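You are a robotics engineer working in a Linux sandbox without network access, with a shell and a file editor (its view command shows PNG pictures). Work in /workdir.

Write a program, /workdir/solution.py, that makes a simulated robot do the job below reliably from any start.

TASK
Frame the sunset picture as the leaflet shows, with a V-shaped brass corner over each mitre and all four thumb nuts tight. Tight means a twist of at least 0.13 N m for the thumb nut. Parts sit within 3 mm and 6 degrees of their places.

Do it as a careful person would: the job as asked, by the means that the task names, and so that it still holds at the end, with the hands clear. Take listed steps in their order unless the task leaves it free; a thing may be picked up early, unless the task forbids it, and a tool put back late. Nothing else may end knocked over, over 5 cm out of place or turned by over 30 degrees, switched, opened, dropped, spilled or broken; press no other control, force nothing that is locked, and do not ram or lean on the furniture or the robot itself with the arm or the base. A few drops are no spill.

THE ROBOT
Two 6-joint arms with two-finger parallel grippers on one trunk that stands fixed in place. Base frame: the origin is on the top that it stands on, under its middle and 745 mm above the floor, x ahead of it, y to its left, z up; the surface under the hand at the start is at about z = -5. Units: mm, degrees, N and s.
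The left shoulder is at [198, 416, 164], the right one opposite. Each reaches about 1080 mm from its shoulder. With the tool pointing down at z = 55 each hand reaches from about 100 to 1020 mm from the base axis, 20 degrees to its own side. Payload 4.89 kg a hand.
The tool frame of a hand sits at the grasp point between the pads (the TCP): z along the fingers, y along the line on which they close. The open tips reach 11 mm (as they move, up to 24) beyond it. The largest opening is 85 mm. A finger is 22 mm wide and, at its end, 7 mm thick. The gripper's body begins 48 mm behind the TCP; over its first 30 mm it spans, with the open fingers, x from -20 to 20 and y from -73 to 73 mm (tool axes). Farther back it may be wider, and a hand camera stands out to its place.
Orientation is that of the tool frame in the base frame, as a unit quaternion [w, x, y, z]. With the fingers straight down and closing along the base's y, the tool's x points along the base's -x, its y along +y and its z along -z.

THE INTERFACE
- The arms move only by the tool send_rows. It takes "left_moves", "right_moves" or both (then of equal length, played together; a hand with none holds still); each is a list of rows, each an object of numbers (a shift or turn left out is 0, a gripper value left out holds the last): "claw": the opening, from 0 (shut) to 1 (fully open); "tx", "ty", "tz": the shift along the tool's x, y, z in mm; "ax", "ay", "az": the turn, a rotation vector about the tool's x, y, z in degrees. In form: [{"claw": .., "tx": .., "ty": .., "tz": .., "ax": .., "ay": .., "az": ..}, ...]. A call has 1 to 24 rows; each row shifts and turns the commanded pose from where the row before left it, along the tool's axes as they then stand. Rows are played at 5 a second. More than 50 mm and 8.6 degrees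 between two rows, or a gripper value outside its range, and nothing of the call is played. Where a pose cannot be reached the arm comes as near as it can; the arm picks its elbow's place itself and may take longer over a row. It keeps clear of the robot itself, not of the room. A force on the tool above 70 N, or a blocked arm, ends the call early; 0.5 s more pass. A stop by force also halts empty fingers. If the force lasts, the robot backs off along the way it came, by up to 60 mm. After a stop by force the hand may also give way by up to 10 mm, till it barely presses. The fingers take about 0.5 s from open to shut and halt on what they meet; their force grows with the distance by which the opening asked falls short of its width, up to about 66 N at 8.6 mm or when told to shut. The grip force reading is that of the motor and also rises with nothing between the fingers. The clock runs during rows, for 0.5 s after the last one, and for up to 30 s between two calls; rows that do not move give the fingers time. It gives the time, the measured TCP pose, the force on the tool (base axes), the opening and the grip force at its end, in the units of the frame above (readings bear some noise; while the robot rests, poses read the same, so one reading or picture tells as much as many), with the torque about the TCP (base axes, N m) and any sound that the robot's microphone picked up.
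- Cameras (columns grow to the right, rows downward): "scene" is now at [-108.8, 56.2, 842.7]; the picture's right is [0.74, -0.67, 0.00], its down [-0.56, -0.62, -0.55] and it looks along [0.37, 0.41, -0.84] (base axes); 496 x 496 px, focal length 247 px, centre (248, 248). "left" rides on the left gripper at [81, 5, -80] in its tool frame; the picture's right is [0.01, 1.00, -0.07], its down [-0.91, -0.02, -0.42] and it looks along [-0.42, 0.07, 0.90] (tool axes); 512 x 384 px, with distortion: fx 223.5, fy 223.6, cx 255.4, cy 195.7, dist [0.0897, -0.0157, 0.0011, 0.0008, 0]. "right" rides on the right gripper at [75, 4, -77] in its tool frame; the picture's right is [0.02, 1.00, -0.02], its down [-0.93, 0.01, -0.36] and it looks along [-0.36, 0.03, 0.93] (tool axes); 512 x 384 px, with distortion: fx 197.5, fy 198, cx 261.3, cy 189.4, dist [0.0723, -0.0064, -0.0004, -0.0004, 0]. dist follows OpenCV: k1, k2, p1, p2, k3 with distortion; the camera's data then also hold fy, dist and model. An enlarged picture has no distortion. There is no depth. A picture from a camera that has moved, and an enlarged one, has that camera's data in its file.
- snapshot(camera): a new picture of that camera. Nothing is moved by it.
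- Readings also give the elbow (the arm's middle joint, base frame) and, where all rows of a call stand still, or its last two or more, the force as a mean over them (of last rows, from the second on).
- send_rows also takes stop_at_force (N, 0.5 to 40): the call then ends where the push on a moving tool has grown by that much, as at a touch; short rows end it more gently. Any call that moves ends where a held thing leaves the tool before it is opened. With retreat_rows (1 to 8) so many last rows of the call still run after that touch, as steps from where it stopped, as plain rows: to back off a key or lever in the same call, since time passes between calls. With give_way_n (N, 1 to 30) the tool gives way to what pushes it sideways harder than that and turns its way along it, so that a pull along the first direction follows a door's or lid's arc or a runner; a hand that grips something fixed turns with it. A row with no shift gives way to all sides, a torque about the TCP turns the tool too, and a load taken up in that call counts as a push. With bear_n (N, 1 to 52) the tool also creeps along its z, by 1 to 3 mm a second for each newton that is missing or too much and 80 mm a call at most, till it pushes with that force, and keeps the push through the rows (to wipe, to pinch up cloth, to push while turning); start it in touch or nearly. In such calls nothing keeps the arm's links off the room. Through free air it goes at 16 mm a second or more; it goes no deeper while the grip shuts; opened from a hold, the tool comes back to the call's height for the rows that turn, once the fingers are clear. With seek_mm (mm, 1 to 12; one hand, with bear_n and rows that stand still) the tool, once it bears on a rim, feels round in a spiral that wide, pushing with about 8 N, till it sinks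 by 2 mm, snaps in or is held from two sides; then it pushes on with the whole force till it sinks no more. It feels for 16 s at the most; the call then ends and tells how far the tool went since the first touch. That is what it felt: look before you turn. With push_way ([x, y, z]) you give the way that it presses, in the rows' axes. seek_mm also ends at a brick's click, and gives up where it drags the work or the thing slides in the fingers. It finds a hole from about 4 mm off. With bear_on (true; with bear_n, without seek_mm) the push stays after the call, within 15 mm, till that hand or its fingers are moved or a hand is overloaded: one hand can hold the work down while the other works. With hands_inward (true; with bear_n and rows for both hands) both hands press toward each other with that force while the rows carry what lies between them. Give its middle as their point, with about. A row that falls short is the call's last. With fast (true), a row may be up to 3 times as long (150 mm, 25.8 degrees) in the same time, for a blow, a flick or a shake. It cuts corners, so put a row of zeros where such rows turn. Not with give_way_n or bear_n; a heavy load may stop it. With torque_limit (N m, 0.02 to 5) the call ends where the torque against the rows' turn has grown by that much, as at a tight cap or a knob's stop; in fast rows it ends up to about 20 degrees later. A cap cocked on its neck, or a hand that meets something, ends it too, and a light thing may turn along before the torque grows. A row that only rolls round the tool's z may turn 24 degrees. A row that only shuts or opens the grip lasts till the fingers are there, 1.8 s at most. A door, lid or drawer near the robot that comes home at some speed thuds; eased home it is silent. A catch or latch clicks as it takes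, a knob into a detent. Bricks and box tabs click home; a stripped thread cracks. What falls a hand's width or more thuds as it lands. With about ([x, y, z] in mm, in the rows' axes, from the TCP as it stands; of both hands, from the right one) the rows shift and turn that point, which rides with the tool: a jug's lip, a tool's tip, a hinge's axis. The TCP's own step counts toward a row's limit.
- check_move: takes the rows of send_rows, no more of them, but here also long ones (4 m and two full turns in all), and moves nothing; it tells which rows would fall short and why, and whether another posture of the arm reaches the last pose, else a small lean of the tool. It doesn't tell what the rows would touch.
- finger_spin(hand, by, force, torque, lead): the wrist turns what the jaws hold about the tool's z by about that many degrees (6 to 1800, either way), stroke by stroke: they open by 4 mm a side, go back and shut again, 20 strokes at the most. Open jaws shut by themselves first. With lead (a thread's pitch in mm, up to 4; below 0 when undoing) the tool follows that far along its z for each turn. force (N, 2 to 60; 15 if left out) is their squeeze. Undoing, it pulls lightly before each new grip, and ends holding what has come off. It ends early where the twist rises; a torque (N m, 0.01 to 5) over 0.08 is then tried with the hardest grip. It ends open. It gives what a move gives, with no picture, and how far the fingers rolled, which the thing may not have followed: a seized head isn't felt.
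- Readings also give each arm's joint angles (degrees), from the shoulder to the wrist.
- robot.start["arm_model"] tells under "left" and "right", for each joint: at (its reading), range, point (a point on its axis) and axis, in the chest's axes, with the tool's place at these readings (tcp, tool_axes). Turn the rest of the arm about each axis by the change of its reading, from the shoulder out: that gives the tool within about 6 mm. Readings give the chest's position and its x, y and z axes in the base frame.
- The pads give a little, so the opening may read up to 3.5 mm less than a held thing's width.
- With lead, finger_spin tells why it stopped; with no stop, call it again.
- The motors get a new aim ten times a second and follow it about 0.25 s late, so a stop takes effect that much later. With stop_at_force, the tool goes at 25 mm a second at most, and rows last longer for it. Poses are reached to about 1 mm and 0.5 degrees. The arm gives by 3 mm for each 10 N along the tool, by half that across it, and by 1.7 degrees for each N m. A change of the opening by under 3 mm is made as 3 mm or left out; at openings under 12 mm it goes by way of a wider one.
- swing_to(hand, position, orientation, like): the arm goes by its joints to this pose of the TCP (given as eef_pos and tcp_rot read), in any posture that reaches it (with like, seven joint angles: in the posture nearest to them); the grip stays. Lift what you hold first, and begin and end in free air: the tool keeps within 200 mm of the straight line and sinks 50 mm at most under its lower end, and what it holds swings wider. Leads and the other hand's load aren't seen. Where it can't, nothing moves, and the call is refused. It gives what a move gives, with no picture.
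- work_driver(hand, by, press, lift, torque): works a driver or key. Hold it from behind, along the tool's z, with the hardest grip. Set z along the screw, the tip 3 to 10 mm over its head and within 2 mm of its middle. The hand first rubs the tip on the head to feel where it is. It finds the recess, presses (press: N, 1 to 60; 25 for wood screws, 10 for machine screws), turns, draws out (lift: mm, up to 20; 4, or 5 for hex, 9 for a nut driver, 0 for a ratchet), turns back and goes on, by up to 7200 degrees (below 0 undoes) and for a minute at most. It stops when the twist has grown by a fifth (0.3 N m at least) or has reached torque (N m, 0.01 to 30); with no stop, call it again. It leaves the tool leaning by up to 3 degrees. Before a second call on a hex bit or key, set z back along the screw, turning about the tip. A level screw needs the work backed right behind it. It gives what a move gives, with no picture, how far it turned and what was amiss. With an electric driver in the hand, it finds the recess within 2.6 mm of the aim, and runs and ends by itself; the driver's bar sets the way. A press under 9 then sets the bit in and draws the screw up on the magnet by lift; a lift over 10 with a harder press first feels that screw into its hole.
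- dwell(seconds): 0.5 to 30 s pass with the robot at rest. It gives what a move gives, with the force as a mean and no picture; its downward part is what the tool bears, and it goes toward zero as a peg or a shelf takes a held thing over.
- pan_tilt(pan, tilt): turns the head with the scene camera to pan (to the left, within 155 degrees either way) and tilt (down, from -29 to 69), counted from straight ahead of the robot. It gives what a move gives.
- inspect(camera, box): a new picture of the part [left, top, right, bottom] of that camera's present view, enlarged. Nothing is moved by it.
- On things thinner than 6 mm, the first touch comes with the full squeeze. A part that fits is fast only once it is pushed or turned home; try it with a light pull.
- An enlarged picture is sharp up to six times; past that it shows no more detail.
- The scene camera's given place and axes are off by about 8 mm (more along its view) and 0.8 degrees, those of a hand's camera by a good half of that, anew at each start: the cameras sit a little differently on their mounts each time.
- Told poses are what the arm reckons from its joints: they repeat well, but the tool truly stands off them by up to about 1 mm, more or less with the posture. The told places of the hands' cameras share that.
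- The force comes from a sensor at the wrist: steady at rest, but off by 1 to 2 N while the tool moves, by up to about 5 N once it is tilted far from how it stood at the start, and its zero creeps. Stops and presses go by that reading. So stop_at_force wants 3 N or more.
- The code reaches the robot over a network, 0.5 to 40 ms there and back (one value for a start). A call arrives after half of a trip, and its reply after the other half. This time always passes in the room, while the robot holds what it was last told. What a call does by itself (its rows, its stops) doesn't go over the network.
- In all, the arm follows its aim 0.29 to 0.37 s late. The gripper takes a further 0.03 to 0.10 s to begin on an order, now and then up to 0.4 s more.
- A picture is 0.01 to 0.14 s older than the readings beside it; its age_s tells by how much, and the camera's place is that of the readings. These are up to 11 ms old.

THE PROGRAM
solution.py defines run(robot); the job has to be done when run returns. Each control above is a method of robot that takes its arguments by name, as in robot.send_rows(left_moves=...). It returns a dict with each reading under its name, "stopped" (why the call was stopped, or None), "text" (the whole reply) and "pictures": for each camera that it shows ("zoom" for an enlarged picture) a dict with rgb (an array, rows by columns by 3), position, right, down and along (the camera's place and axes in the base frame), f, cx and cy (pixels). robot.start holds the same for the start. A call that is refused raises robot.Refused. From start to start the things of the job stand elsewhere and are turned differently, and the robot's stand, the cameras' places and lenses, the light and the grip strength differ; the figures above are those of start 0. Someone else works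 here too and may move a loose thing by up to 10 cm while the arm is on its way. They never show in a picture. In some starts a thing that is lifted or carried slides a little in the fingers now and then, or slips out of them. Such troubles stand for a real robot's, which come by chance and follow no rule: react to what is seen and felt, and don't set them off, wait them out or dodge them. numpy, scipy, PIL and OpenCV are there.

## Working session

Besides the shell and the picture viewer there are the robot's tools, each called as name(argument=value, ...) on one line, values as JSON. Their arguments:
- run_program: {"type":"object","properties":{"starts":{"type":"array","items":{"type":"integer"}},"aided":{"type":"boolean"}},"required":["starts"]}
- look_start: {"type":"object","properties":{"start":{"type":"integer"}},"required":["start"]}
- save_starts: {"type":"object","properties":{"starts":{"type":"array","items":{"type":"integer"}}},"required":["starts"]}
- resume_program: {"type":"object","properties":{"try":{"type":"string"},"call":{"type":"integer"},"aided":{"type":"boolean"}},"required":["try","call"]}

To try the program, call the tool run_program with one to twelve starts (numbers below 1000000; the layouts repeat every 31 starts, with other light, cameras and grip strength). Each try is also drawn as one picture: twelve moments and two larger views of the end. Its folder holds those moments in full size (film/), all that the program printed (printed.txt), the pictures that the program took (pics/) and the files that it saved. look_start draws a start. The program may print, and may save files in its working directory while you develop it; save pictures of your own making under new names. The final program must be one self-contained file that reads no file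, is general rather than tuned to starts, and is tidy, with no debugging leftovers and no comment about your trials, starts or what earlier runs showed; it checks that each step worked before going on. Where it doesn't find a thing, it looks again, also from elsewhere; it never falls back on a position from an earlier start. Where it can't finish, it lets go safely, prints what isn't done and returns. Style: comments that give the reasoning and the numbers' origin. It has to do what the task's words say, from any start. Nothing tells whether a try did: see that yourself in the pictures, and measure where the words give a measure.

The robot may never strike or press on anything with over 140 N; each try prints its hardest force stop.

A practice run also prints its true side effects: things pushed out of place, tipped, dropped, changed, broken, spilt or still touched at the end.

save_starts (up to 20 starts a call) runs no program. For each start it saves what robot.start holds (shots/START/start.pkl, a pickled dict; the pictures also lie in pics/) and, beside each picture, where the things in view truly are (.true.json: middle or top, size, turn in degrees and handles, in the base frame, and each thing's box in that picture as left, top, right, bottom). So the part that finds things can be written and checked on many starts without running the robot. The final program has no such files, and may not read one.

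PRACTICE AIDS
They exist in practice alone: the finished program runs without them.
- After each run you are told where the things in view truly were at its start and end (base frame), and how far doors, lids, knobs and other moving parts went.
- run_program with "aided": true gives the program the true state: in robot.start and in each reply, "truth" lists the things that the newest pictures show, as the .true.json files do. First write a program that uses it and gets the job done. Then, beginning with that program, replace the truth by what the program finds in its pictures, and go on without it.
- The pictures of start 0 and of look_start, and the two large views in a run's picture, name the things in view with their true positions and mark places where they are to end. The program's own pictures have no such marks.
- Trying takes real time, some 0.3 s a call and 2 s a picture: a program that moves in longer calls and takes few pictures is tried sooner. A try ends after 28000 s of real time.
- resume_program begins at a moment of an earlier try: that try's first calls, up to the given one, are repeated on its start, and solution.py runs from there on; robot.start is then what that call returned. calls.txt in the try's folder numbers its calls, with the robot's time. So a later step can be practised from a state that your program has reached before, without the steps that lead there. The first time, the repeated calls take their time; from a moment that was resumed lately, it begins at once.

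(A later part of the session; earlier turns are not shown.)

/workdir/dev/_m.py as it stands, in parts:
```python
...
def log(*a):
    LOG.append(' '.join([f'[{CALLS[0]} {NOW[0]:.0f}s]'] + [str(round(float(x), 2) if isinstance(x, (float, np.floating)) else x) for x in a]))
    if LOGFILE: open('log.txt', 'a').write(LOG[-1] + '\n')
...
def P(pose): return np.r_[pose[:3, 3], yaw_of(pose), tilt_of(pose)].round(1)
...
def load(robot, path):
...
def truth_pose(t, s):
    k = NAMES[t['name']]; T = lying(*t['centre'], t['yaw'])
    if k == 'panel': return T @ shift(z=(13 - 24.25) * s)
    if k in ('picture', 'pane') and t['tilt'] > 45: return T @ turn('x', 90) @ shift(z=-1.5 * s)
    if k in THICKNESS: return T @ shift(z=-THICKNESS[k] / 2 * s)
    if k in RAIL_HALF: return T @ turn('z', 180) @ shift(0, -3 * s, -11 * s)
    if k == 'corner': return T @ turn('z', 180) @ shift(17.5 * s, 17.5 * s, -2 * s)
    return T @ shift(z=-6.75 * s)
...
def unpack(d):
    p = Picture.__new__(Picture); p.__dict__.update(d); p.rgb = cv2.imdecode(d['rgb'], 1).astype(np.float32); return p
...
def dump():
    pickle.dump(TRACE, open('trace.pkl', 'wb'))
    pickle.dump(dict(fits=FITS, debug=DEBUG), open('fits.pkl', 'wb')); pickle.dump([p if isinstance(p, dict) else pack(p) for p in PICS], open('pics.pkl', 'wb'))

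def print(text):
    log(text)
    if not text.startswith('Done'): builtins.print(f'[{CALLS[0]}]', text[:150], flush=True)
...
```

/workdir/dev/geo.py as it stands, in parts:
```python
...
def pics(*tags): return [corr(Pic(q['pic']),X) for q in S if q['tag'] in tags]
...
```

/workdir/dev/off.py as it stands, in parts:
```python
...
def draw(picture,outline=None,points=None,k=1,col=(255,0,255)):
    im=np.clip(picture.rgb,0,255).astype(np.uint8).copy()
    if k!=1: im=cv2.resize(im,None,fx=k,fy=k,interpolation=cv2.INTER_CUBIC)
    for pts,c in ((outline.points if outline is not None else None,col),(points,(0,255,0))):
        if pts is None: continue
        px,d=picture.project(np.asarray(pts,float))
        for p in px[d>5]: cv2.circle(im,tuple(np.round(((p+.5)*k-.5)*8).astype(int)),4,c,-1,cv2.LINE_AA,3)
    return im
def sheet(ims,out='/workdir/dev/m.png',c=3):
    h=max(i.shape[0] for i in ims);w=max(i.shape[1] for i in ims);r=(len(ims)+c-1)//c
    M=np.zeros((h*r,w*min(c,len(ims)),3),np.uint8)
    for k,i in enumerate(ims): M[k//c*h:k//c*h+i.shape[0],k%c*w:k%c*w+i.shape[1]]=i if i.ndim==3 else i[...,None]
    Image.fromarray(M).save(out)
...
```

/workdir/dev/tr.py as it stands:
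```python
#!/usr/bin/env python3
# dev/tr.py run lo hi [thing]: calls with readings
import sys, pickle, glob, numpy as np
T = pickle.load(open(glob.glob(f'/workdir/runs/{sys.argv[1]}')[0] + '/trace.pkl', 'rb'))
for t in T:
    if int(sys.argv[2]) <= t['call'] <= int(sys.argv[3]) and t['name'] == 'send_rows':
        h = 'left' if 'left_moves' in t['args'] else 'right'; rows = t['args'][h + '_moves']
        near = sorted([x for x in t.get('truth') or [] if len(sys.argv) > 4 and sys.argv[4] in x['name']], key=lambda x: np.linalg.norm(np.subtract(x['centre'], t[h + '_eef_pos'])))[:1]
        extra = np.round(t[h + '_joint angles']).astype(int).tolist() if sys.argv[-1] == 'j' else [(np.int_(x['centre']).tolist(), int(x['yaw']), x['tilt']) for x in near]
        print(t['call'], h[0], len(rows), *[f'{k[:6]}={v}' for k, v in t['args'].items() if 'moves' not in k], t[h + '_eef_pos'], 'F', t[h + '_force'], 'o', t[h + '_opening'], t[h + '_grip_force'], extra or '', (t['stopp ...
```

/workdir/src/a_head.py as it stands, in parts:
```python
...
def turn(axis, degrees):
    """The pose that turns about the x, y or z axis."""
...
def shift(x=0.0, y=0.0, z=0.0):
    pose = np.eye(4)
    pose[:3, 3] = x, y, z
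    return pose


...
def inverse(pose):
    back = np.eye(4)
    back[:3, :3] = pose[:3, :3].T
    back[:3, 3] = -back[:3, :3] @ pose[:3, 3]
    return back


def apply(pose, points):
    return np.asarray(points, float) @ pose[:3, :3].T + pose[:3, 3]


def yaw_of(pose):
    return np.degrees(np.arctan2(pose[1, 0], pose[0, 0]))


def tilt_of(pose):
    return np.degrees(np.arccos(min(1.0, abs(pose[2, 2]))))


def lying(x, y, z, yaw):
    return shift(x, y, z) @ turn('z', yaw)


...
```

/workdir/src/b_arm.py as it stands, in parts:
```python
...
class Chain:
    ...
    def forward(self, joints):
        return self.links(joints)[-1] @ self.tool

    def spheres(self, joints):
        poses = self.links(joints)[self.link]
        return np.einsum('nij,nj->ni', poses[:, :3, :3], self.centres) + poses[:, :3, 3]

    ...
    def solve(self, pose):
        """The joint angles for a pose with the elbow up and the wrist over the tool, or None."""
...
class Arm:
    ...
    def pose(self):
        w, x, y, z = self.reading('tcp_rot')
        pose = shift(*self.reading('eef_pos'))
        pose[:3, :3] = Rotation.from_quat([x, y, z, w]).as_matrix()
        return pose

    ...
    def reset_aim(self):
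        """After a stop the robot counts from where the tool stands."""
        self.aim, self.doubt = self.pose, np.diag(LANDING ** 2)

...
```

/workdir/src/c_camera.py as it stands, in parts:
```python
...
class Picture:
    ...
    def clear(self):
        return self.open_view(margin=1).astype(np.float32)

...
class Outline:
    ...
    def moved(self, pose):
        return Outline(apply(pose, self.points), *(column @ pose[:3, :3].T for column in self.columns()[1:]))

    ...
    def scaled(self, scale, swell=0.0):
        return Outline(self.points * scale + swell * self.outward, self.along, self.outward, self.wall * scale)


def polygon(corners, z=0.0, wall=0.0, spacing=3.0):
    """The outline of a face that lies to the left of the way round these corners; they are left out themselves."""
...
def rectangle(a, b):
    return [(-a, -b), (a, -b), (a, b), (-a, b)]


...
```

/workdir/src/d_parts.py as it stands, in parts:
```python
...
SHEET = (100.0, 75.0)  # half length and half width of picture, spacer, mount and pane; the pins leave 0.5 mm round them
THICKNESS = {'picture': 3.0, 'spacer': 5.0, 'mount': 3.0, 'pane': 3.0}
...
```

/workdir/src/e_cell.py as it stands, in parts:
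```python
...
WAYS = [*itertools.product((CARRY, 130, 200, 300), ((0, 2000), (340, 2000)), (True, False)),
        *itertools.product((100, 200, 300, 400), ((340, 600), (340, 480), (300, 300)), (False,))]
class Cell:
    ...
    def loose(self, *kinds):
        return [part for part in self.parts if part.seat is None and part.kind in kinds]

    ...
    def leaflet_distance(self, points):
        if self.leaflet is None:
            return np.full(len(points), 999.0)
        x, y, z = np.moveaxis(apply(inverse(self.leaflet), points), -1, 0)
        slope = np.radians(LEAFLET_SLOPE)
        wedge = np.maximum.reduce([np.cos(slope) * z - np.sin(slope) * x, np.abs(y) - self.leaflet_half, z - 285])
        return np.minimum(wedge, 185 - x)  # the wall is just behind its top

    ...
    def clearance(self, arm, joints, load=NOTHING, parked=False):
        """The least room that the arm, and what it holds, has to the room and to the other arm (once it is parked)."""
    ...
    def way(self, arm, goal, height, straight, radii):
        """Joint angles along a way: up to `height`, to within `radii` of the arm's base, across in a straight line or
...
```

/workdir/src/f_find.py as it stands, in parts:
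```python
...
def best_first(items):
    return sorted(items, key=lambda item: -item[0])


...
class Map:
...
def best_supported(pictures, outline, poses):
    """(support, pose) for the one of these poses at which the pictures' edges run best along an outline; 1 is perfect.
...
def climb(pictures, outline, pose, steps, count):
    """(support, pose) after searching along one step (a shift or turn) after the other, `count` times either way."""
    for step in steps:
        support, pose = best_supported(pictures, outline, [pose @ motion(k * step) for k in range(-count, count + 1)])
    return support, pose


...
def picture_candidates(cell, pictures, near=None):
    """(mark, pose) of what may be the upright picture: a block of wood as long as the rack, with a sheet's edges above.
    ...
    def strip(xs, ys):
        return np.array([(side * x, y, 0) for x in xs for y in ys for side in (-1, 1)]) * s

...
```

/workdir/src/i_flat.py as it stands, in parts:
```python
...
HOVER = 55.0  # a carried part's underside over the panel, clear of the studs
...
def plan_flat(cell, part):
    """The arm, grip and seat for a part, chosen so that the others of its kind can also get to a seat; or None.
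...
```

```bash
cd /workdir && cat > dev/t92.py <<'EOF'
# builds a data set of the first look_at_picture of each aided run
exec(open('/workdir/dev/off.py').read())
import re
data=[]; seen=set()
for d in sorted(glob.glob('/workdir/runs/0[4-9]*'))[::-1]:
    n=d.split('start')[1]
    if n in seen: continue
    try: L=open(d+'/log.txt').read(); m=re.search(r'\[(\d+) \d+s\] picture \[([^\]]*)\] ([\d.]+)',L); assert m and os.path.exists(d+'/state_2.pkl') and 'STEP 0' in L; pics=pickle.load(open(d+'/pics.pkl','rb'))
    except Exception: continue
    seen.add(n); c=int(m.group(1)); c0=int(re.search(r'\[(\d+) \d+s\] STEP 2',L).group(1))
    ps=[p for p in pics if c0<p['call']<=c][-2:]
    tr={}
    for p in pics:
        if p['call']<=c:
            for t in p['truth'] or []: tr[t['name']]=t
    est=np.array(m.group(2).split(),float); t=tr['sunset picture']
    T=lying(*t['centre'],t['yaw']); e=apply(inverse(T),est[:3]); dy=(est[3]-t['yaw']+90)%180-90
    pk=re.search(r'peaks \[([^\]]*)\]',L)
    data.append(dict(run=d,pics=ps,truth=tr,est=est))
    builtins.print(n,int(n)%31,e[:2].round(0),round(dy,1),m.group(3),pk and pk.group(1).strip(),end=' | ' if len(data)%3 else '\n')
pickle.dump(data,open('/workdir/dev/upright.pkl','wb'))
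EOF
python3 dev/t92.py
```

```text
477 12 [-5.  3.] -2.2 0.58 None | 456 22 [-22.  12.] -8.8 0.53  | 449 15 [0. 1.] 0.6 0.7 58.25
446 12 [-1.  2.] -1.4 0.67 None | 519 23 [-1.  1.] -0.4 0.66 58.25 | 518 22 [-5.  1.] -1.4 0.73 70.25
517 21 [2. 3.] 0.0 0.69 57.25 | 516 20 [-0.  2.] -1.0 0.68 58.25 | 515 19 [-0.  1.] -0.6 0.54 58.5
514 18 [-0. -1.] -0.6 0.59 56.75 | 511 15 [-1. -1.] -1.0 0.59 59.25 | 507 11 [0. 2.] -0.6 0.7 59.
513 17 [2. 2.] 0.2 0.61 56.5 | 512 16 [0. 0.] -0.8 0.68 58. | 509 13 [ 1. -0.] 0.4 0.67 56.25
506 10 [-2.  1.] -1.6 0.73 60. | 440 6 [0. 2.] -0.4 0.64 58. | 433 30 [2. 1.] 0.2 0.58 56.
432 29 [ 1. -2.] 1.6 0.58 58. | 431 28 [ 0. -1.] -0.6 0.74 56.75 | 430 27 [-3.  3.] 1.4 0.59 55.25
429 26 [-0.  1.] -1.4 0.72 57.75 | 428 25 [-1.  3.] 0.0 0.69 67.5 | 427 24 [0. 1.] 0.8 0.64 58.5
426 23 [-1. -2.] -0.2 0.66 59. | 425 22 [-1.  0.] -0.2 0.69 59.25 | 420 17 [ 0. -2.] 1.6 0.61 57.
424 21 [-0.  2.] -0.4 0.62 58.75 | 423 20 [2. 3.] 0.4 0.68 56. | 422 19 [0. 1.] -0.4 0.61 58.75
421 18 [2. 0.] -1.2 0.55 60.25 | 419 16 [-0.  1.] -0.2 0.59 58.75 | 418 15 [-0.  1.] -0.4 0.67 57.25
413 10 [ 1. -3.] 0.2 0.73 57.5 | 409 6 [-0. -1.] -2.2 0.61 58.75 | 417 14 [ 1. -3.] 0.4 0.69 56.25
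416 13 [-0. -2.] -0.4 0.69 58.75 | 414 11 [0. 1.] -0.2 0.62 59.25 | 412 9 [2. 3.] 0.2 0.7 59.75
411 8 [2. 0.] -0.2 0.56 56.75 | 410 7 [4. 2.] -1.2 0.65 63.25 | 408 5 [ 0. -2.] 0.2 0.58 67.5
407 4 [ 1. -1.] -0.4 0.56 59.75 | 403 0 [ 1. -1.] 0.6 0.58 69.75 | 402 30 [-0.  1.] -0.4 0.69 48.25
401 29 [-1. -2.] -0.6 0.55 73.5 | 400 28 [-1.  1.] 1.0 0.65 49.75 | 391 19 [-3.  2.] 0.6 0.49 78.5
385 13 [ 1. -1.] 0.0 0.61 64.75 | 375 3 [-1. -2.] 0.2 0.62 75.25 | 372 0 [-3.  3.] 1.0 0.48 
383 11 [0. 1.] -1.0 0.66 58. | 374 2 [2. 3.] -0.2 0.67 60.25 | 373 1 [0. 1.] -1.4 0.64 58.25
371 30 [ 2. -2.] 0.0 0.61 56.75 | 370 29 [-1. -2.] 0.2 0.63 56.75 | 369 28 [-0. -2.] -0.2 0.63 58.5
368 27 [ 1. -0.] 0.4 0.62 59.5 | 367 26 [-1.  3.] 0.8 0.66 59.5 | 366 25 [-0.  3.] 0.0 0.65 58.75
365 24 [1. 2.] -0.2 0.61 57.25 | 364 23 [ 0. -2.] -0.6 0.66 58.25 | 363 22 [1. 1.] 0.8 0.52 59.25
362 21 [2. 3.] -1.4 0.63 56.  64.5 | 351 10 [-0.  0.] 0.6 0.72 53.75 58.25 | 340 30 [-5.  5.] 2.6 0.53 66.5
339 29 [ 1. -2.] 0.8 0.54 50.75 | 338 28 [-0. -1.] -0.2 0.65 58.25 | 337 27 [-1.  2.] 0.2 0.71 75.25
336 26 [-1.  2.] 0.2 0.68 58.75 | 335 25 [-0. -1.] 0.2 0.7 45.5 49.5 | 334 24 [-0.  3.] -0.2 0.64 54.5
333 23 [ 0. -2.] 0.0 0.65 58. | 332 22 [12.  2.] -4.4 0.41  | 331 21 [1. 2.] -1.0 0.68 59.
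330 20 [0. 2.] 0.0 0.7 73.75 | 329 19 [0. 2.] 0.0 0.57 50.5  52.75 58.25 | 328 18 [ 1. -1.] -0.8 0.53 57.
327 17 [-2. -2.] -0.2 0.59 59.25 | 326 16 [ 0. -0.] 0.0 0.66 57.75 | 325 15 [-1. -1.] 0.4 0.66 59.25
324 14 [0. 0.] 0.0 0.65 57.75 | 323 13 [-1.  1.] -0.4 0.69 60. | 321 11 [3. 1.] -1.0 0.65 62.
320 10 [-5. -3.] -2.0 0.59 69.25 | 316 6 [1. 2.] -0.4 0.65 None | 319 9 [-0.  2.] -0.4 0.61 34.5 57.
318 8 [5. 3.] -2.6 0.42 53. | 317 7 [2. 3.] -1.0 0.59 60.5 | 315 5 [-1. -2.] -0.2 0.63 56.25
314 4 [-0.  0.] 0.2 0.57 53.   55.25 58.25 64. | 313 3 [-1. -1.] 1.0 0.65 34.75 | 312 2 [2. 0.] 1.2 0.61 60.75
311 1 [ 1. -1.] -0.6 0.77 66. | 310 0 [-1.  1.] 0.6 0.58 59.75 | 190 4 [-0.  2.] -1.4 0.62 58.75
189 3 [-0. -2.] 0.0 0.65 32.75 58. | 182 27 [1. 3.] 0.0 0.53 63.25 | 177 22 [ 1. -0.] 1.6 0.49 57.25
170 15 [-0. -1.] 0.0 0.79 58.75 | 154 30 [-1.  2.] 0.0 0.68 59.25 | 148 24 [-0.  1.] -0.2 0.69 58.75
137 13 [ 1. -2.] 0.8 0.63 56.25 | 134 10 [-0. -0.] 0.2 0.66 57.75 | 130 6 [ 1. -1.] -0.6 0.58 57.75
```

```bash
cd /workdir && cat > dev/t93.py <<'EOF'
exec(open('/workdir/dev/off.py').read())
data={d['run'].split('start')[1]:d for d in pickle.load(open('/workdir/dev/upright.pkl','rb'))}
ims=[]
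for n in sys.argv[1:]:
    d=data[n]; t=d['truth']['sunset picture']; s=t['size'][0]/200
    o=polygon(rectangle(*SHEET),1.5,spacing=8).scaled(s)
    E=lying(*d['est'][:4])@turn('x',90)
    for p in map(unpack,d['pics']):
        p.rgb*=(0.5+0.5*p.clear[...,None]); ims.append(draw(p,o.moved(E),o.moved(truth_pose(t,s)).points))
sheet(ims,c=2)
EOF
python3 dev/t93.py 456 332 477
```

```text
(no output)
```

View /workdir/dev/m.png

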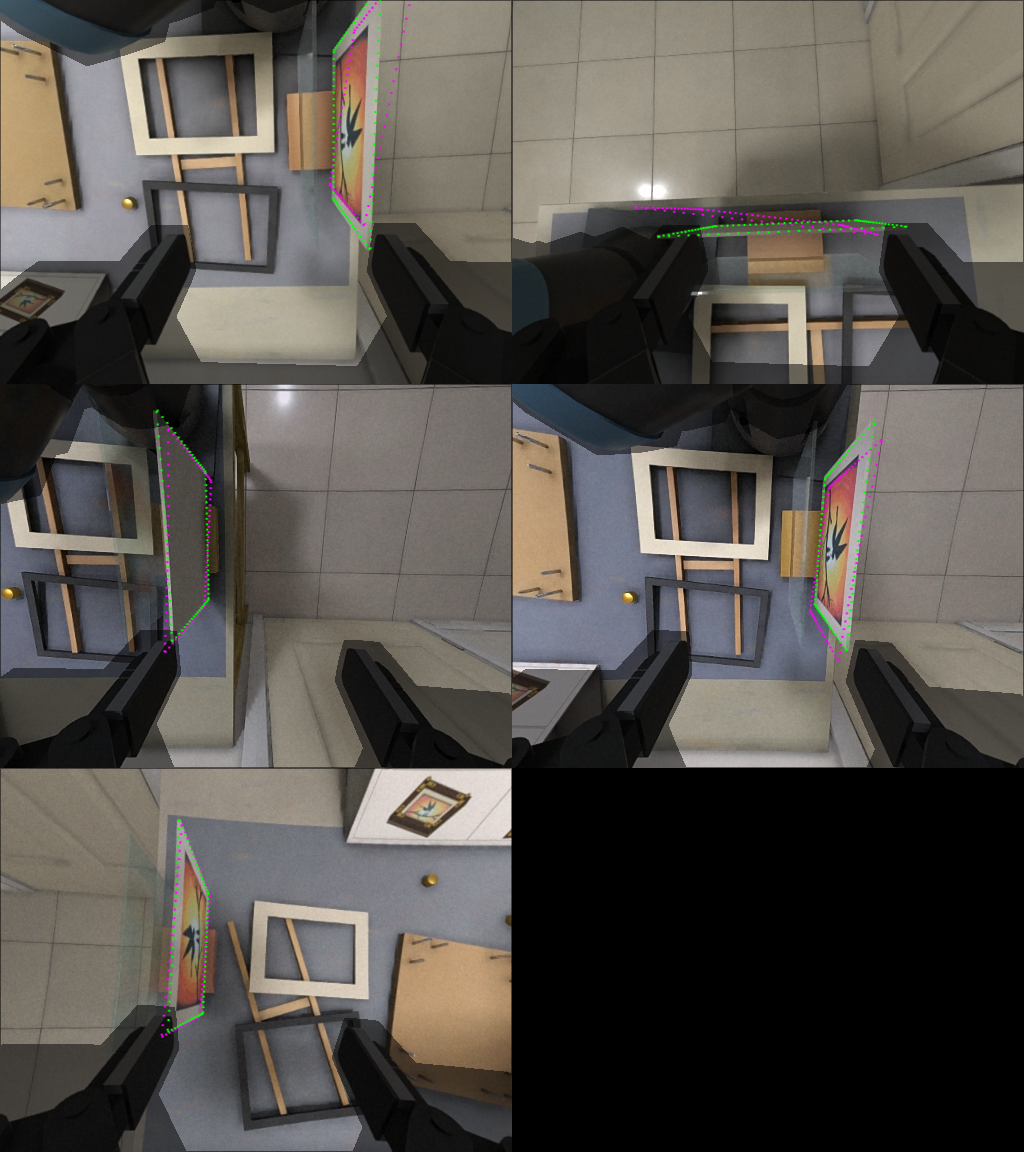

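```bash
cd /workdir && sed -n 110,215p src/c_camera.py | grep -A12 "^def fit_pose"; cat > dev/t94.py <<'EOF'
exec(open('/workdir/dev/off.py').read())
data=pickle.load(open('/workdir/dev/upright.pkl','rb'))
out=[]
for d in data:
    cell=load(None,d['run']+'/state_2.pkl'); cell.left.source=None
    part=cell.loose('picture')[0]; pics=[unpack(p) for p in d['pics']]
    found=picture_candidates(cell,pics,apply(part.pose,[0,SHEET[1],0]))
    out.append(dict(d,found=found[:30],prior=part.pose,scale=cell.scale,table=cell.table))
pickle.dump(out,open('/workdir/dev/upright2.pkl','wb'))
EOF
time python3 dev/t94.py
cat > dev/t95.py <<'EOF'
exec(open('/workdir/dev/off.py').read())
data=pickle.load(open('/workdir/dev/upright2.pkl','rb'))
def err(d,pose):
    t=d['truth']['sunset picture']; T=lying(*t['centre'],t['yaw']); e=apply(inverse(T),apply(pose,[0,0,1.5]))
    return np.r_[e[:2],(yaw_of(pose)-t['yaw']+90)%180-90]
def refine(pics,poses,s):
    outline=polygon(rectangle(*SHEET),THICKNESS['picture']/2,spacing=8).scaled(s)
    foot=shift(y=-SHEET[1]*s)
    outline=outline[outline.points[:,1]>(25-SHEET[1])*s].moved(inverse(foot))
    steps=np.diag([2,0,1,0.4,0.5,0])[[2,4,0,3,2,4,0,3]]
    fits=[climb(pics,outline,pose@foot@turn('y',yaw),steps,6) for pose in poses for yaw in (0,-4,4)]
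    fits=[(m*(1 if abs(90-tilt_of(p))<3.5 else .8),p) for m,p in fits]
    m,p=best_first(fits)[0]
    return m,p@inverse(foot)
E=[]
for d in data:
    pics=[unpack(p) for p in d['pics']]; t=time.time()
    m,p=refine(pics,[d['prior']]+[p for _,p in d['found'][:6]],d['scale'])
    E.append(np.r_[err(d,d['prior']),err(d,d['found'][0][1]),err(d,p)])
    if np.abs(E[-1][3:]*[1,1,2,1,1,2]).max()>3.5: builtins.print(d['run'][-12:],E[-1].round(1),round(m,2),round(90-tilt_of(p),1),d['truth']['sunset picture']['tilt'],round(time.time()-t,1))
builtins.print(np.std(E,0),np.median(np.abs(E),0),np.abs(E).max(0))
EOF
python3 dev/t95.py
```

```text
def fit_pose(pictures, outline, pose, spread, reaches=(4, 2, 1), frame=None, hidden=(), tolerance=0.7):
    """Refines a part's pose by shifts and turns in `frame` (its own, if none is given), each within about `spread`.

    Blur makes bright parts look a little larger and dark ones smaller; a seventh number takes that up."""
    frame = pose if frame is None else frame
    within = inverse(frame) @ pose

    def outline_at(numbers):
        return outline.scaled(1, numbers[6]).moved(frame @ motion(numbers[:6]) @ within)

    numbers, share = fit_edges(pictures, outline_at, np.zeros(7), [*spread, 0.05], reaches, None, hidden, tolerance)
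    return frame @ motion(numbers[:6]) @ within, share

062_start477 [ -2.4   1.6  -2.4  -4.6   1.2  -2.  -34.9 -56.2  24.6] 0.63 0.0 90 0.2
062_start456 [ -0.2  -0.9  -1.9 -17.7   3.   -3.8 -20.9   9.6  -8.8] 0.54 0.8 90 0.3
062_start446 [-1.1  0.9 -2.5 -3.6  1.  -2.4 -1.1 -0.1 -1. ] 0.68 0.0 90 0.2
060_start518 [-2.2  1.7 -2.2 -6.2  0.4 -1.6 -2.2  0.3 -1.1] 0.75 0.0 90 0.3
052_start409 [ 5.9 -1.5 -1.2 -1.  -0.2 -2.6  0.  -0.3 -2.2] 0.61 0.0 90 0.2
049_start373 [-6.4 -1.4  0.3  0.3 -0.5 -1.4  0.7  0.1 -1.8] 0.65 0.4 90 0.3
046_start367 [   1.7    2.7    0.7   -1.1    1.5    0.8   -6.6 -194.   -88. ] 0.75 2.0 90 0.2
046_start365 [ 1.2 -2.  -1.3  5.2  3.3 -2.  -0.7 -0.3 -0.4] 0.65 0.0 90 0.2
043_start320 [ 1.3 -0.5  0.9 -4.8 -1.5 -2.   1.3 -1.5  0.9] 0.64 0.8 90 0.2
041_start317 [16.5  0.6  2.6 10.2 -2.2 -5.  -0.6 -0.3  0.2] 0.71 0.0 90 0.2
040_start177 [-3.   0.  -2.3  1.3 -1.9  1.6 -4.1  1.9  1.1] 0.57 0.0 90 0.2
040_start134 [-2.1 -0.5 -0.6 -0.  -1.7  0.2 -4.2 -3.  -0.8] 0.67 2.0 90 0.2
[ 4.77  1.92  1.43  2.53  1.04  0.99  4.13 19.62  8.95] [1.28 1.   0.65 0.82 0.63 0.4  0.62 0.52 0.4 ] [ 17.44  12.78   9.44  17.68   3.3    5.    34.9  194.04  88.  ]
real	1m51.798s
user	1m50.899s
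sys	0m0.786s
```

```bash
cd /workdir && python3 dev/tr.py 062_start456 218 223 | cut -c1-220; cat src/d_parts.py | sed -n 1,133p
```

```text
218 l 9 [208.7, -76.5, 91.3] F [0.0, 1.1, 3.0] o 50.0 0.0  
219 l 14 stop_a=3 [209.6, -77.1, 51.8] F [0.2, 1.8, 3.2] o 50.0 0.1  
220 l 24 stop_a=15 [214.2, -45.4, 88.4] F [-0.2, 1.3, 2.4] o 50.0 0.1  
221 l 5 stop_a=15 [216.3, -41.2, 101.4] F [-0.5, 1.2, 2.7] o 50.0 0.0  
222 l 1 [216.3, -41.3, 101.4] F [-0.3, 1.3, 2.7] o 0.0 29.4  
223 l 2 [216.3, -41.3, 101.4] F [-0.3, 1.0, 2.9] o 0.0 29.3  

# ---------------------------------------------------------------------------------------------------------------------
# The parts. Sizes were measured from calibrated close-ups, for a 200 x 150 picture; a kit is these times one scale.

SCALES = (0.89, 1.13)  # kits differ by up to 8 percent, and seem 3 larger or smaller before the table is measured
PANEL = (119.0, 94.0, 13.0)  # half length, half width, thickness
SHEET = (100.0, 75.0)  # half length and half width of picture, spacer, mount and pane; the pins leave 0.5 mm round them
THICKNESS = {'picture': 3.0, 'spacer': 5.0, 'mount': 3.0, 'pane': 3.0}
LEVEL = {'picture': 0.0, 'spacer': 3.0, 'mount': 8.0, 'pane': 11.0}  # of each sheet's underside over the panel
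RACK = (50.0, 39.5, 26.0)  # half length, half width and height of the rack in which picture and pane stand
SLOT_GAP, SLOT_FLOOR = 45.0, 6.0  # between its two slots, and the height of their bottom
BAR = {'spacer': 12.0, 'mount': 23.0}  # from the outer edge to the window
STUD = (103.0, 78.0, 35.5)  # place and height of a threaded stud; a pin stands 32 mm from it along either side
PIN_GAP, PIN_HEIGHT = 32.0, 27.0  # the pins taper from 5 to 2 mm at the top, so they catch what is within 1.7 mm
RAIL_HALF = {'long rail': 118.5, 'short rail': 93.5}
RAIL_OUT, RAIL_IN = 16.0, 10.0  # from the holes' line to the outer and the inner edge
RAIL_HEIGHT, RAIL_LIP, RAIL_FOOT = 22.0, 8.0, 12.0  # its section is an L: the thickness of its lip and of its foot
LEG_HALF, LEG_END, BRASS = 8.75, 43.75, 4.0  # a corner's leg: half its width, knee hole to its end, thickness
NUT_RADIUS, NUT_HEIGHT, DOME = 9.4, 13.5, (8.6, 11.0)  # the dome: its rim's radius and height
ORDER = ('picture', 'spacer', 'mount', 'pane', 'long rail', 'short rail', 'corner', 'nut')
UPRIGHT = ('picture', 'pane')  # these stand in the rack
LEAFLET_SLOPE = 54.0  # degrees from the level; it is 400 to 440 mm wide and up to 280 high


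@functools.lru_cache(maxsize=None)
def shape_of(kind):
    """A part's outline and the boxes (low and high corner) that hold it, in its own frame.

    That frame lies in the underside: in the middle for the sheets and a nut, between the holes of a rail (y outward),
    in the knee hole of a corner (legs along -x and -y). The panel's lies in its top."""
    if kind == 'panel':
        a, b, thickness = PANEL
        studs = [((x - 3, y - 3, 0), (x + 3, y + 3, STUD[2])) for x, y in rectangle(*STUD[:2])]
        pins = [((x - 3, y - 3, 0), (x + 3, y + 3, PIN_HEIGHT))
                for x, y in rectangle(STUD[0] - PIN_GAP, STUD[1]) + rectangle(STUD[0], STUD[1] - PIN_GAP)]
        return polygon(rectangle(a, b), 0, thickness), [((-a, -b, -thickness), (a, b, 0)), *studs, *pins]
    if kind == 'rack':
        a, b, top = RACK
        return polygon(rectangle(a, b), top, top), [((-a, -b, 0), (a, b, top))]
    if kind in THICKNESS:
        (a, b), top = SHEET, THICKNESS[kind]
        outline = polygon(rectangle(a, b), top, top)
        if kind not in BAR:
            return outline, [((-a, -b, 0), (a, b, top))]
        c, d = a - BAR[kind], b - BAR[kind]
        return (outline + polygon(rectangle(c, d)[::-1], top, top),
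                [((-a, -b, 0), (a, -d, top)), ((-a, d, 0), (a, b, top)),
                 ((-a, -b, 0), (-c, b, top)), ((c, -b, 0), (a, b, top))])
    if kind in RAIL_HALF:
        half, inner = RAIL_HALF[kind], RAIL_HALF[kind] - RAIL_OUT - RAIL_IN
        corners = [(half, RAIL_OUT), (-half, RAIL_OUT), (-inner, -RAIL_IN), (inner, -RAIL_IN)]
        outline = polygon(corners, RAIL_HEIGHT, RAIL_LIP, 2.0)
        notch = half + 0.5 - RAIL_OUT  # where the stud passes through the mitre
        outline = outline[np.hypot(np.abs(outline.points[:, 0]) - notch, outline.points[:, 1]) > 5]
        for side in (-1, 1):
            outline += circle(side * (notch - PIN_GAP), 0, RAIL_HEIGHT, 2.7, hole=True)
        return outline, [((-inner - 6, -RAIL_IN, 0), (inner + 6, RAIL_OUT, RAIL_HEIGHT)),
                         ((-half, 3, 0), (half, RAIL_OUT, RAIL_HEIGHT))]
    if kind == 'corner':
        w, e = LEG_HALF, LEG_END
        outline = polygon([(w, w), (-e, w), (-e, -w), (-w, -w), (-w, -e), (w, -e)], BRASS, BRASS, 1.5)
        for x, y in ((0, 0), (-PIN_GAP, 0), (0, -PIN_GAP)):
            outline += circle(x, y, BRASS, 3.25, hole=True)
        return outline, [((-e, -w, 0), (w, w, BRASS)), ((-w, -e, 0), (w, w, BRASS))]
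    r = NUT_RADIUS
    rim = circle(0, 0, DOME[1], DOME[0], count=48, wall=DOME[1])
    rim.wall += (r - DOME[0]) * rim.outward
    return rim.solid(), [((-r, -r, 0), (r, r, NUT_HEIGHT))]


def fallen_outlines(kind):
    """How else a fallen part may look from above: a rail on its outer side or on its lip, a nut on its side."""
    if kind in RAIL_HALF:
        half, inner = RAIL_HALF[kind], RAIL_HALF[kind] - RAIL_OUT - RAIL_IN
        return [polygon([(half, 14), (-half, 14), (-half, -8), (half, -8)], 14, 14),
                polygon([(half, 20), (-half, 20), (-half, 3), (-inner, -14), (inner, -14), (half, 3)], 12, 12)]
    return [polygon(rectangle(NUT_HEIGHT / 2, NUT_RADIUS), NUT_RADIUS, NUT_RADIUS, 1.5)] * (kind == 'nut')


class Part:
    def __init__(self, kind, pose, scale):
        self.kind, self.pose, self.scale = kind, pose, scale
        self.seat = None  # its pose on the panel, once it is there
        self.done = False  # of a sheet that was felt to lie flat, or a nut that is tight
        self.nominal, self.nominal_boxes = shape_of(kind)

    @property
    def outline(self):
        return self.nominal.scaled(self.scale)

    @property
    def boxes(self):
        return np.array(self.nominal_boxes, float) * self.scale

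    @property
    def centre(self):
        return apply(self.pose, self.boxes.mean((0, 1)))

    @property
    def stands(self):
        return tilt_of(self.pose) > 60

    def bodies(self):
        return [apply(self.pose, box_corners(*box)) for box in self.boxes]

    def hull(self):
        """Points all over the part, in its own frame, no more than 40 mm apart."""
        grids = [[np.linspace(a, b, 2 + int((b - a) / 40)) for a, b in zip(*box)] for box in self.boxes]
        return np.concatenate([np.array(list(itertools.product(*grid))) for grid in grids])

    def distance(self, points, axes=3):
        """How far points are from the part; with two axes, as seen from above."""
        local = apply(inverse(self.pose), points)[..., :axes]
        return np.min([box_distance(local, *box) for box in self.boxes[..., :axes]], axis=0)


def box_distance(points, low, high):
    beyond = np.maximum(low - points, points - high)
    return np.linalg.norm(np.maximum(beyond, 0), axis=-1) + np.minimum(beyond.max(-1), 0)


def seats_of(kind, scale):
    """The places for a kind of part on the panel. Each entry lists the turns in which the part fits there."""
    if kind in THICKNESS:
        return [[lying(0, 0, LEVEL[kind] * scale, yaw) for yaw in (0, 180)]]
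    if kind in RAIL_HALF:
        yaws, out = ((0, 180), STUD[1]) if kind == 'long rail' else ((90, 270), STUD[0])
        return [[turn('z', yaw) @ shift(y=out * scale)] for yaw in yaws]
    studs = zip(rectangle(STUD[0] * scale, STUD[1] * scale), (180, 270, 0, 90))
    if kind == 'corner':
        return [[lying(x, y, RAIL_HEIGHT * scale, yaw)] for (x, y), yaw in studs]
    return [[lying(x, y, (RAIL_HEIGHT + BRASS) * scale, yaw) for yaw in range(0, 360, 45)] for (x, y), _ in studs]
```

```bash
cd /workdir; cat runs/062_start456/log.txt | awk -F'[][ ]' '$2>490' | grep -v -E "panel \[|in hand|wiggle" | cut -c1-130 | awk '/seen/{c++; if(c>2) next} !/seen/{c=0} {print}' | head -120
```

```text
[498 1096s] peaks [57.] [36.75] 2.9 36.75
[502 1105s] foot short 0.43
[509 1122s] touch -0.32 0
[512 1129s] touch -0.12 0
[513 1131s] Done: the pane.
[513 1131s] STEP 7 a long rail
[513 1131s] plan long rail left lean 0 [12.6 12.6]
[516 1134s]    seen long rail [ 348.6 -176.2   -9.4  179.3    0. ] 0.5
[516 1134s]    seen long rail [ 324.6 -109.2   -9.4 -176.7    0. ] 0.1
[516 1134s] measure long rail [ 2.11  0.33  0.   -0.   -0.    1.07] 0.21
[516 1134s] Trouble with a long rail: the long rail is not where it seemed to be.
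[520 1140s] plan long rail left lean 0 [12.6]
[523 1144s]    seen long rail [ 349.8 -175.8   -9.4  179.3    0. ] 0.43
[523 1144s] measure long rail [ 0.46  0.59  0.    0.    0.   -0.03] 0.88
[523 1144s] plan long rail left lean 0 [12.6]
[527 1152s] measure long rail [ 0.07 -0.07  0.   -0.    0.   -0.15] 0.96
[530 1154s] measure long rail [-0.22  0.17 -0.   -0.    0.    0.04] 1.0
[532 1157s] grip long rail 27.2 26.97
[544 1174s] short 0.48 [-1.   1.5  0.5]
[550 1185s] seat long rail [-0.68  0.24 -0.2 ] 0.62
[550 1185s] Done: a long rail.
[550 1185s] STEP 8 a long rail
[576 1236s]    seen long rail [ 321.6 -104.2   -9.4 -176.2    0. ] 0.09
[576 1236s]    seen short rail [ 339.2 -290.6   -9.4 -178.3    0. ] 0.42
[576 1236s] plan long rail left lean 0 [12.6]
[580 1257s]    seen long rail [ 323.8 -104.6   -9.4 -175.3    0. ] 0.07
[580 1257s] measure long rail [ 1.14  0.34 -0.    0.   -0.    0.  ] 0.24
[580 1257s] Trouble with a long rail: the long rail is not where it seemed to be.
[607 1305s]    seen short rail [ 337.1 -289.8   -9.4 -177.6    0. ] 0.29
[607 1305s]    seen short rail [  43.  -229.4   -9.4  -68.9    0. ] 0.12
[607 1305s] Trouble with a long rail: no long rail is in sight.
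[635 1365s]    seen long rail [ 351.3 -293.4    3.   178.9    0. ] 0.12
[635 1365s]    seen long rail [ 325.8 -108.    -9.4 -177.6    0. ] 0.11
[635 1365s] plan long rail left lean 0 [12.57]
[642 1406s]    seen long rail [ 377.4 -119.9   -9.4 -176.     0. ] 0.09
[642 1406s]    seen long rail [ 325.1 -113.9   -9.4 -177.9    0. ] 0.07
[648 1418s] Trouble with a long rail: the long rail is not where it seemed to be.
[678 1490s]    seen long rail [ 355.5 -299.6   -9.4    0.3    0. ] 0.18
[678 1490s]    seen long rail [  53.3 -253.6   -9.4  -67.5    0. ] 0.16
[678 1490s] plan long rail left lean 0 [6.38]
[686 1540s]    seen long rail [ 325.8 -122.1   -9.4 -178.1    0. ] 0.08
[686 1540s]    seen long rail [ 347.4 -142.3   30.     3.3    0. ] 0.07
[692 1553s] measure long rail [ 0.02 -0.52 -0.    0.    0.    0.46] 0.32
[692 1553s] fetch long rail 4.0
[698 1567s] spot [ 148.6 -172.1   -9.4   91.7    0. ] 0.98
[702 1577s] straddle long rail 33.55 1.15
[703 1578s] grip long rail 34.8 34.8
[711 1598s] plan long rail left lean 0 [12.6]
[719 1618s]    seen long rail [ 148.2 -170.3   -9.4   91.3    0. ] 0.29
[719 1618s] measure long rail [ 0.35  0.97 -0.   -0.   -0.    0.27] 0.7
[727 1631s] lies [(49, 91, 17645), (180, -89, 16448), (49, -88, 15293)]
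[731 1639s] turn 49 left 12
[735 1650s] grip long rail 34.8 34.95
[744 1668s] plan long rail left lean 45 [-15.38]
[750 1679s]    seen long rail [ 306.   139.4   18.6 -108.7    0. ] 0.28
[750 1679s] measure long rail [-0.59 -0.02  0.    0.    0.    0.08] 0.92
[750 1679s] plan long rail left lean 0 [12.6]
[753 1691s] measure long rail [ 0.42 -0.33  0.    0.   -0.   -0.01] 0.94
[756 1693s] measure long rail [-0.07  0.04  0.   -0.   -0.    0.04] 0.94
[758 1696s] grip long rail 27.2 26.97
[770 1713s] short 0.17 [-0.5  1.9  0.8]
[776 1724s] seat long rail [-0.23  0.61 -0.05] 0.96
[776 1724s] Done: a long rail.
[776 1724s] STEP 9 a short rail
[776 1724s] plan short rail left lean 0 [12.6 12.6]
[780 1733s]    seen short rail [ 337.3 -289.1   -9.4 -177.4    0. ] 0.59
[780 1733s] measure short rail [-0.06  0.42  0.    0.    0.   -0.23] 0.85
[780 1733s] plan short rail left lean 0 [12.6 12.6]
[784 1742s] measure short rail [ 0.21 -0.18 -0.   -0.    0.    0.12] 0.92
[787 1744s] measure short rail [-0.06 -0.01 -0.   -0.    0.    0.04] 0.97
[789 1747s] grip short rail 26.8 26.97
[791 1750s]    TEXT stopped in row 6 (left hand): the held thing left the tool; the commanded pose is now the measured one
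[791 1750s] Trouble with a short rail: the left arm: stopped in row 6 (left hand): the held thing left the tool; the commanded pos
[795 1758s] plan short rail left lean 0 [12.6 12.6]
[801 1764s]    seen short rail [ 337.5 -297.6   -9.4    7.3    0. ] 0.3
[801 1764s]    seen short rail [ 352.7 -279.3   18.6    6.6    0. ] 0.09
[807 1776s] measure short rail [-2.47  0.8  -0.   -0.    0.   -0.85] 0.42
[807 1776s] fetch short rail 4.0
[813 1790s] spot [261.1 -83.8  -9.4 -13.3   0. ] 0.99
[818 1803s] straddle short rail 21.98 0.34
[819 1804s] grip short rail 22.8 22.8
[827 1820s] plan short rail left lean 0 [12.6 12.6]
[833 1825s]    seen short rail [272.7 -79.5  -9.4 165.9   0. ] 0.3
[833 1825s]    seen short rail [275.4 119.7   3.  166.1   0. ] 0.07
[833 1825s] measure short rail [-0.35  0.6  -0.    0.    0.    0.57] 0.31
[841 1839s] lies [(270, -13, 18217), (49, -13, 16133), (180, 167, 16067)]
[841 1839s] turn 270 left 12
[844 1848s] grip short rail 7.2 8.3
[851 1861s] plan short rail left lean 0 [12.6 12.6]
[857 1867s]    seen short rail [267.3 -72.6  -9.4 165.9   0. ] 0.33
[857 1867s] measure short rail [-0.4   0.65 -0.   -0.    0.    0.46] 0.37
[865 1882s] lies [(270, -14, 18270), (49, -13, 16242), (180, 167, 16130)]
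[865 1882s] turn 270 left 12
[868 1890s] grip short rail 7.2 8.3
[875 1903s] plan short rail left lean 0 [12.6 12.6]
[881 1909s]    seen short rail [ 257.8 -101.1   -9.4  -12.7    0. ] 0.52
[881 1909s] measure short rail [-0.48 -0.32  0.    0.    0.   -0.36] 0.8
[881 1909s] plan short rail left lean 0 [12.6 12.6]
[884 1919s] measure short rail [-0.08 -0.13  0.    0.   -0.    0.05] 0.98
[887 1921s] measure short rail [-0.13 -0.12  0.    0.    0.   -0.  ] 0.99
[889 1924s] grip short rail 26.8 26.97
[901 1940s] short 8.77 [ 0.3  2.3 -0.5]
[910 1964s] seat short rail [0.16 0.81 0.03] 0.9
[910 1964s] Done: a short rail.
[910 1964s] STEP 10 a short rail
[910 1964s] plan short rail left lean 0 [12.6]
[913 1968s]    seen short rail [  43.4 -231.4   -9.4  -68.     0. ] 0.6
[913 1968s] measure short rail [ 0.33 -0.4   0.    0.    0.   -0.31] 0.95
[913 1968s] plan short rail left lean 0 [12.6]
[916 1974s] measure short rail [-0.26 -0.21  0.    0.   -0.    0.09] 0.98
[919 1976s] measure short rail [ 0.1  -0.14 -0.   -0.    0.   -0.02] 0.99
[921 1978s] grip short rail 27.2 26.97
[924 1983s] Trouble with a short rail: the short rail slipped from the fingers.
[925 1983s]    TEXT stopped in row 1 (left hand): the held thing left the tool; the commanded pose is now the measured one
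[925 1983s] Trouble letting go: the left arm: stopped in row 1 (left hand): the held thing left the tool; the commanded pose is no
[929 1988s] plan short rail left lean 0 [12.6]
[937 2007s]    seen short rail [  54.8 -224.8   -9.4  -60.7    0. ] 0.61
[937 2007s] measure short rail [ 0.39  0.14 -0.   -0.    0.    0.14] 1.0
[937 2007s] plan short rail left lean 0 [12.6]
[940 2016s] measure short rail [-0.27 -0.16  0.    0.    0.    0.06] 0.97
```

```bash
cd /workdir && awk -F'[][ ]' '$2>228 && $2<320' runs/062_start449/log.txt | grep -v -E "seen|measure" | cut -c1-150; python3 dev/tr.py 062_start449 242 247 j | cut -c1-220
```

```text
[231 439s] touch -0.48 0
[232 440s] Done: the pane.
[232 440s] STEP 7 a long rail
[232 440s] plan long rail left lean 0 [12.52 12.54]
[236 446s] plan long rail left lean 0 [12.53 12.54]
[244 458s] grip long rail 24.4 24.29
[245 460s] Trouble with a long rail: the left arm finds no clear way to [326. 100.  92.].
[254 475s] panel [ 0.17 -0.23 -0.08] 0.98
[254 475s] plan long rail left lean 0 [12.53 12.54]
[258 483s] plan long rail left lean 0 [12.53 12.54]
[266 495s] grip long rail 24.4 24.29
[267 497s] Trouble with a long rail: the left arm finds no clear way to [326. 100.  93.].
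[276 514s] panel [0.07 0.01 0.  ] 0.97
[276 514s] plan long rail left lean 0 [12.53 12.54]
[282 522s] plan long rail left lean 0 [12.53 12.54]
[290 537s] grip long rail 24.4 24.29
[291 538s] Trouble with a long rail: the left arm finds no clear way to [325. 100.  92.].
[299 553s] panel [0.02 0.14 0.  ] 0.99
[299 553s] plan long rail left lean 0 [12.53 12.54]
[306 563s] fetch long rail 4.0
[312 579s] spot [513.  454.5  -9.7   9.1   0. ] 0.92
[316 590s] straddle long rail 26.11 0.61
[317 591s] grip long rail 23.9 24.4
243 l 5 stop_a=4.0 [552.1, -281.2, 28.6] F [-0.2, -0.1, 0.4] o 34.1 0.1 [46, 60, 0, 46, 106, 90, 53] 
244 l 1 [552.1, -281.2, 28.7] F [-0.5, 0.0, 0.4] o 24.4 30.7 [46, 60, 0, 46, 106, 90, 53] 
245 l 5 [552.1, -281.0, 68.9] F [-0.4, -0.5, -1.1] o 24.4 30.6 [46, 58, 0, 43, 102, 90, 53] 
246 l 2 [552.1, -281.0, 68.7] F [-0.1, -0.5, -1.2] o 24.4 31.1 [46, 58, 0, 43, 102, 90, 53] 
247 l 4 [551.7, -280.6, 70.3] F [-0.1, -0.5, 0.0] o 24.4 30.7 [46, 58, 0, 43, 101, 90, 53] 
```

```bash
cd /workdir && cat > dev/t96.py <<'EOF'
exec(open('/workdir/dev/off.py').read())
cell=load(None,'runs/062_start449/state_7.pkl'); tr=pickle.load(open('runs/062_start449/trace.pkl','rb'))
part=cell.loose('long rail')[0]; arm,grip,seat=plan_flat(cell,part)
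cell.readings.update(tr[244]); arm.reset_aim(); arm.held,arm.hold=part,grip; cell.parts.remove(part)
hover=cell.panel.pose@shift(z=HOVER*cell.scale)@seat@grip; goal=shift(326-hover[0,3],100-hover[1,3])@hover
builtins.print(P(arm.aim),P(goal),P(cell.leaflet),cell.leaflet_half,arm.joints,arm.chain.solve(goal))
load_=arm.load
def gaps(joints):
    return np.array([cell.clearance(arm, joints, load_), np.min(cell.leaflet_distance(arm.chain.spheres(joints)) - arm.chain.radii),np.min(cell.leaflet_distance(apply(arm.chain.forward(joints), load_)))])
builtins.print(gaps(arm.joints),gaps(arm.chain.solve(goal)))
for h,r,s in WAYS:
    path=cell.way(arm,goal,h,s,r)
    builtins.print(h,r,s,path and np.min([gaps(j) for j in path],0).round())
EOF
python3 dev/t96.py
```

```text
[ 552.1 -281.    68.9 -172.8    0.2] [326.  100.   92.4 170.3   0. ] [561.5   2.   -9.7  -5.9   0. ] 208.7778836235422 [ 45.9  58.1  43.3 101.6  90.   53.1] [ 31.46  -0.59 131.06 130.47  90.    21.75]
[42.19 42.19 40.89] [ 66.59 262.44 145.66]
68.0 (0, 2000) True [ -3.  42. -13.]
68.0 (0, 2000) False [-16.  42. -26.]
68.0 (340, 2000) True [ -3.  42. -13.]
68.0 (340, 2000) False [-16.  42. -26.]
130 (0, 2000) True [17. 42.  7.]
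130 (0, 2000) False [10. 42. -0.]
130 (340, 2000) True [17. 42.  7.]
130 (340, 2000) False [10. 42. -0.]
200 (0, 2000) True None
200 (0, 2000) False None
200 (340, 2000) True None
200 (340, 2000) False None
300 (0, 2000) True None
300 (0, 2000) False None
300 (340, 2000) True None
300 (340, 2000) False None
100 (340, 600) False [ 5. 42. -5.]
100 (340, 480) False [ 6. 42. -4.]
100 (300, 300) False [ 8. 42. -2.]
200 (340, 600) False None
200 (340, 480) False None
200 (300, 300) False None
300 (340, 600) False None
300 (340, 480) False None
300 (300, 300) False None
400 (340, 600) False None
400 (340, 480) False None
400 (300, 300) False None
```

```bash
cd /workdir && python3 - <<'EOF'
import pickle,collections
data=pickle.load(open('/workdir/dev/upright.pkl','rb'))
D=collections.defaultdict(list)
for d in data:
    t=d['truth']['sunset picture']; D[int(d['run'].split('start')[1])%31].append((int(t['centre'][0]),int(t['centre'][1]),int(t['yaw'])))
print(' '.join(f'{k}:{len(set(D[k]))}/{len(D[k])}' for k in sorted(D)))
print(D[22],D[12],D[13])
import numpy as np
for d in data:
    t=d['truth']['sunset picture']; p=d['truth'].get('clear pane'); r=[v for k,v in d['truth'].items() if 'rack' in k]
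    a=np.radians(t['yaw']); u=np.array([np.cos(a),np.sin(a),0])
    e=[round(float((np.array(x['centre'])-t['centre'])@u)) for x in [p]*bool(p)+r]
    if max(map(abs,e),default=0)>2: print(d['run'][-3:],int(d['run'].split('start')[1])%31,e,[ (x['name'],x['centre'],x['yaw']) for x in r])
EOF
```

```text
0:1/3 1:1/2 2:1/2 3:1/3 4:1/3 5:1/2 6:1/4 7:1/2 8:1/2 9:1/2 10:1/5 11:1/4 12:1/2 13:1/5 14:1/2 15:3/5 16:1/3 17:1/3 18:1/3 19:1/4 20:1/3 21:1/4 22:1/6 23:1/4 24:1/4 25:1/3 26:2/3 27:1/4 28:1/4 29:1/4 30:2/5
[(257, 512, 6), (257, 512, 6), (257, 512, 6), (257, 512, 6), (257, 512, 6), (257, 512, 6)] [(877, 918, -38), (877, 918, -38)] [(312, 823, -1), (312, 823, -1), (312, 823, -1), (312, 823, -1), (312, 823, -1)]
477 12 [-16] []
446 12 [-16] []
429 26 [-4] []
427 24 [6] []
367 26 [-5] []
365 24 [6] []
336 26 [-5] []
334 24 [6] []
148 24 [6] []
```

```bash
cd /workdir && cat > dev/t95.py <<'EOF'
exec(open('/workdir/dev/off.py').read())
data=pickle.load(open('/workdir/dev/upright2.pkl','rb'))
def err(d,pose):
    t=d['truth']['sunset picture']; T=lying(*t['centre'],t['yaw']); e=apply(inverse(T),apply(pose,[0,0,1.5]))
    return np.r_[e[:2],(yaw_of(pose)-t['yaw']+90)%180-90]
def refine(pics,pose,s,mode):
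    pics=[p for p in pics if abs(apply(inverse(pose),p.place)[2])>40] or pics
    outline=polygon(rectangle(*SHEET),THICKNESS['picture']/2,spacing=8)
    if mode&1: outline+=polygon(rectangle(83,58),THICKNESS['picture']/2,spacing=8)
    outline=outline[outline.points[:,1]>25-SHEET[1]].scaled(s)
    steps=np.diag([1,0,0.5,0,0.3,0])[[2,4,0,2,4,0]]
    if mode&2:
        starts=[best_supported(pics,outline,[pose@shift(x,0,z)@turn('y',yaw) for x in range(-24,25,4) for z in range(-10,11,2)])[1] for yaw in range(-8,9,2)]
    else: starts=[pose@shift(x)@turn('y',yaw) for x in (0,-15,15) for yaw in (0,-4,4)]
    return best_first(climb(pics,outline,p,steps,6) for p in starts)[0]
for mode in (2,3,1):
  E=[]
  for d in data:
    pics=[unpack(p) for p in d['pics']]; t=time.time()
    m,p=refine(pics,lying(*d['est'][:4])@turn('x',90),d['scale'],mode)
    E.append(np.r_[err(d,lying(*d['est'][:4])@turn('x',90)),err(d,p)])
    if np.abs(E[-1][3:]*[1,1,2]).max()>3.8 or d['run'][-3:] in '456 332': builtins.print(d['run'][-12:],E[-1].round(1),round(m,2),round(time.time()-t,1))
  builtins.print(mode,np.std(E,0),np.median(np.abs(E),0),np.abs(E).max(0))
EOF
python3 dev/t95.py
```

```text
062_start456 [-22.1  10.3  -8.8   0.6  -0.3  -0.5] 0.47 0.1
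052_start409 [-0.3  0.1 -2.2 -0.3  0.1 -2.2] 0.61 0.2
045_start332 [12.2  0.4 -4.4  0.2 -0.1  1. ] 0.64 0.2
043_start320 [-4.9 -1.4 -2.  -4.8 -0.4 -2. ] 0.63 0.1
040_start177 [ 1.3 -1.8  1.6 -4.8  1.5  1. ] 0.54 0.1
2 [2.93 1.37 1.26 1.09 0.69 0.68] [0.77 0.58 0.4  0.5  0.55 0.4 ] [22.12 10.27  8.8   4.82  1.67  2.2 ]
062_start456 [-22.1  10.3  -8.8   1.6  -1.8   0.1] 0.59 0.1
060_start518 [-5.4 -0.1 -1.4 -4.4 -0.7 -1.7] 0.64 0.2
052_start409 [-0.3  0.1 -2.2 -0.3 -0.9 -2.5] 0.52 0.2
045_start332 [12.2  0.4 -4.4  0.2 -1.1  0.8] 0.51 0.2
3 [2.93 1.37 1.26 0.83 0.67 0.67] [0.77 0.58 0.4  0.47 0.71 0.4 ] [22.12 10.27  8.8   4.44  2.24  2.5 ]
062_start456 [-22.1  10.3  -8.8  -2.5   3.9  -5.1] 0.33 0.1
060_start518 [-5.4 -0.1 -1.4 -4.4 -0.7 -1.7] 0.64 0.2
052_start409 [-0.3  0.1 -2.2 -0.3 -0.9 -2.5] 0.52 0.2
045_start332 [12.2  0.4 -4.4  0.3 -0.4  0.5] 0.51 0.2
1 [2.93 1.37 1.26 0.84 0.82 0.83] [0.77 0.58 0.4  0.46 0.81 0.4 ] [22.12 10.27  8.8   4.44  3.93  5.1 ]
```

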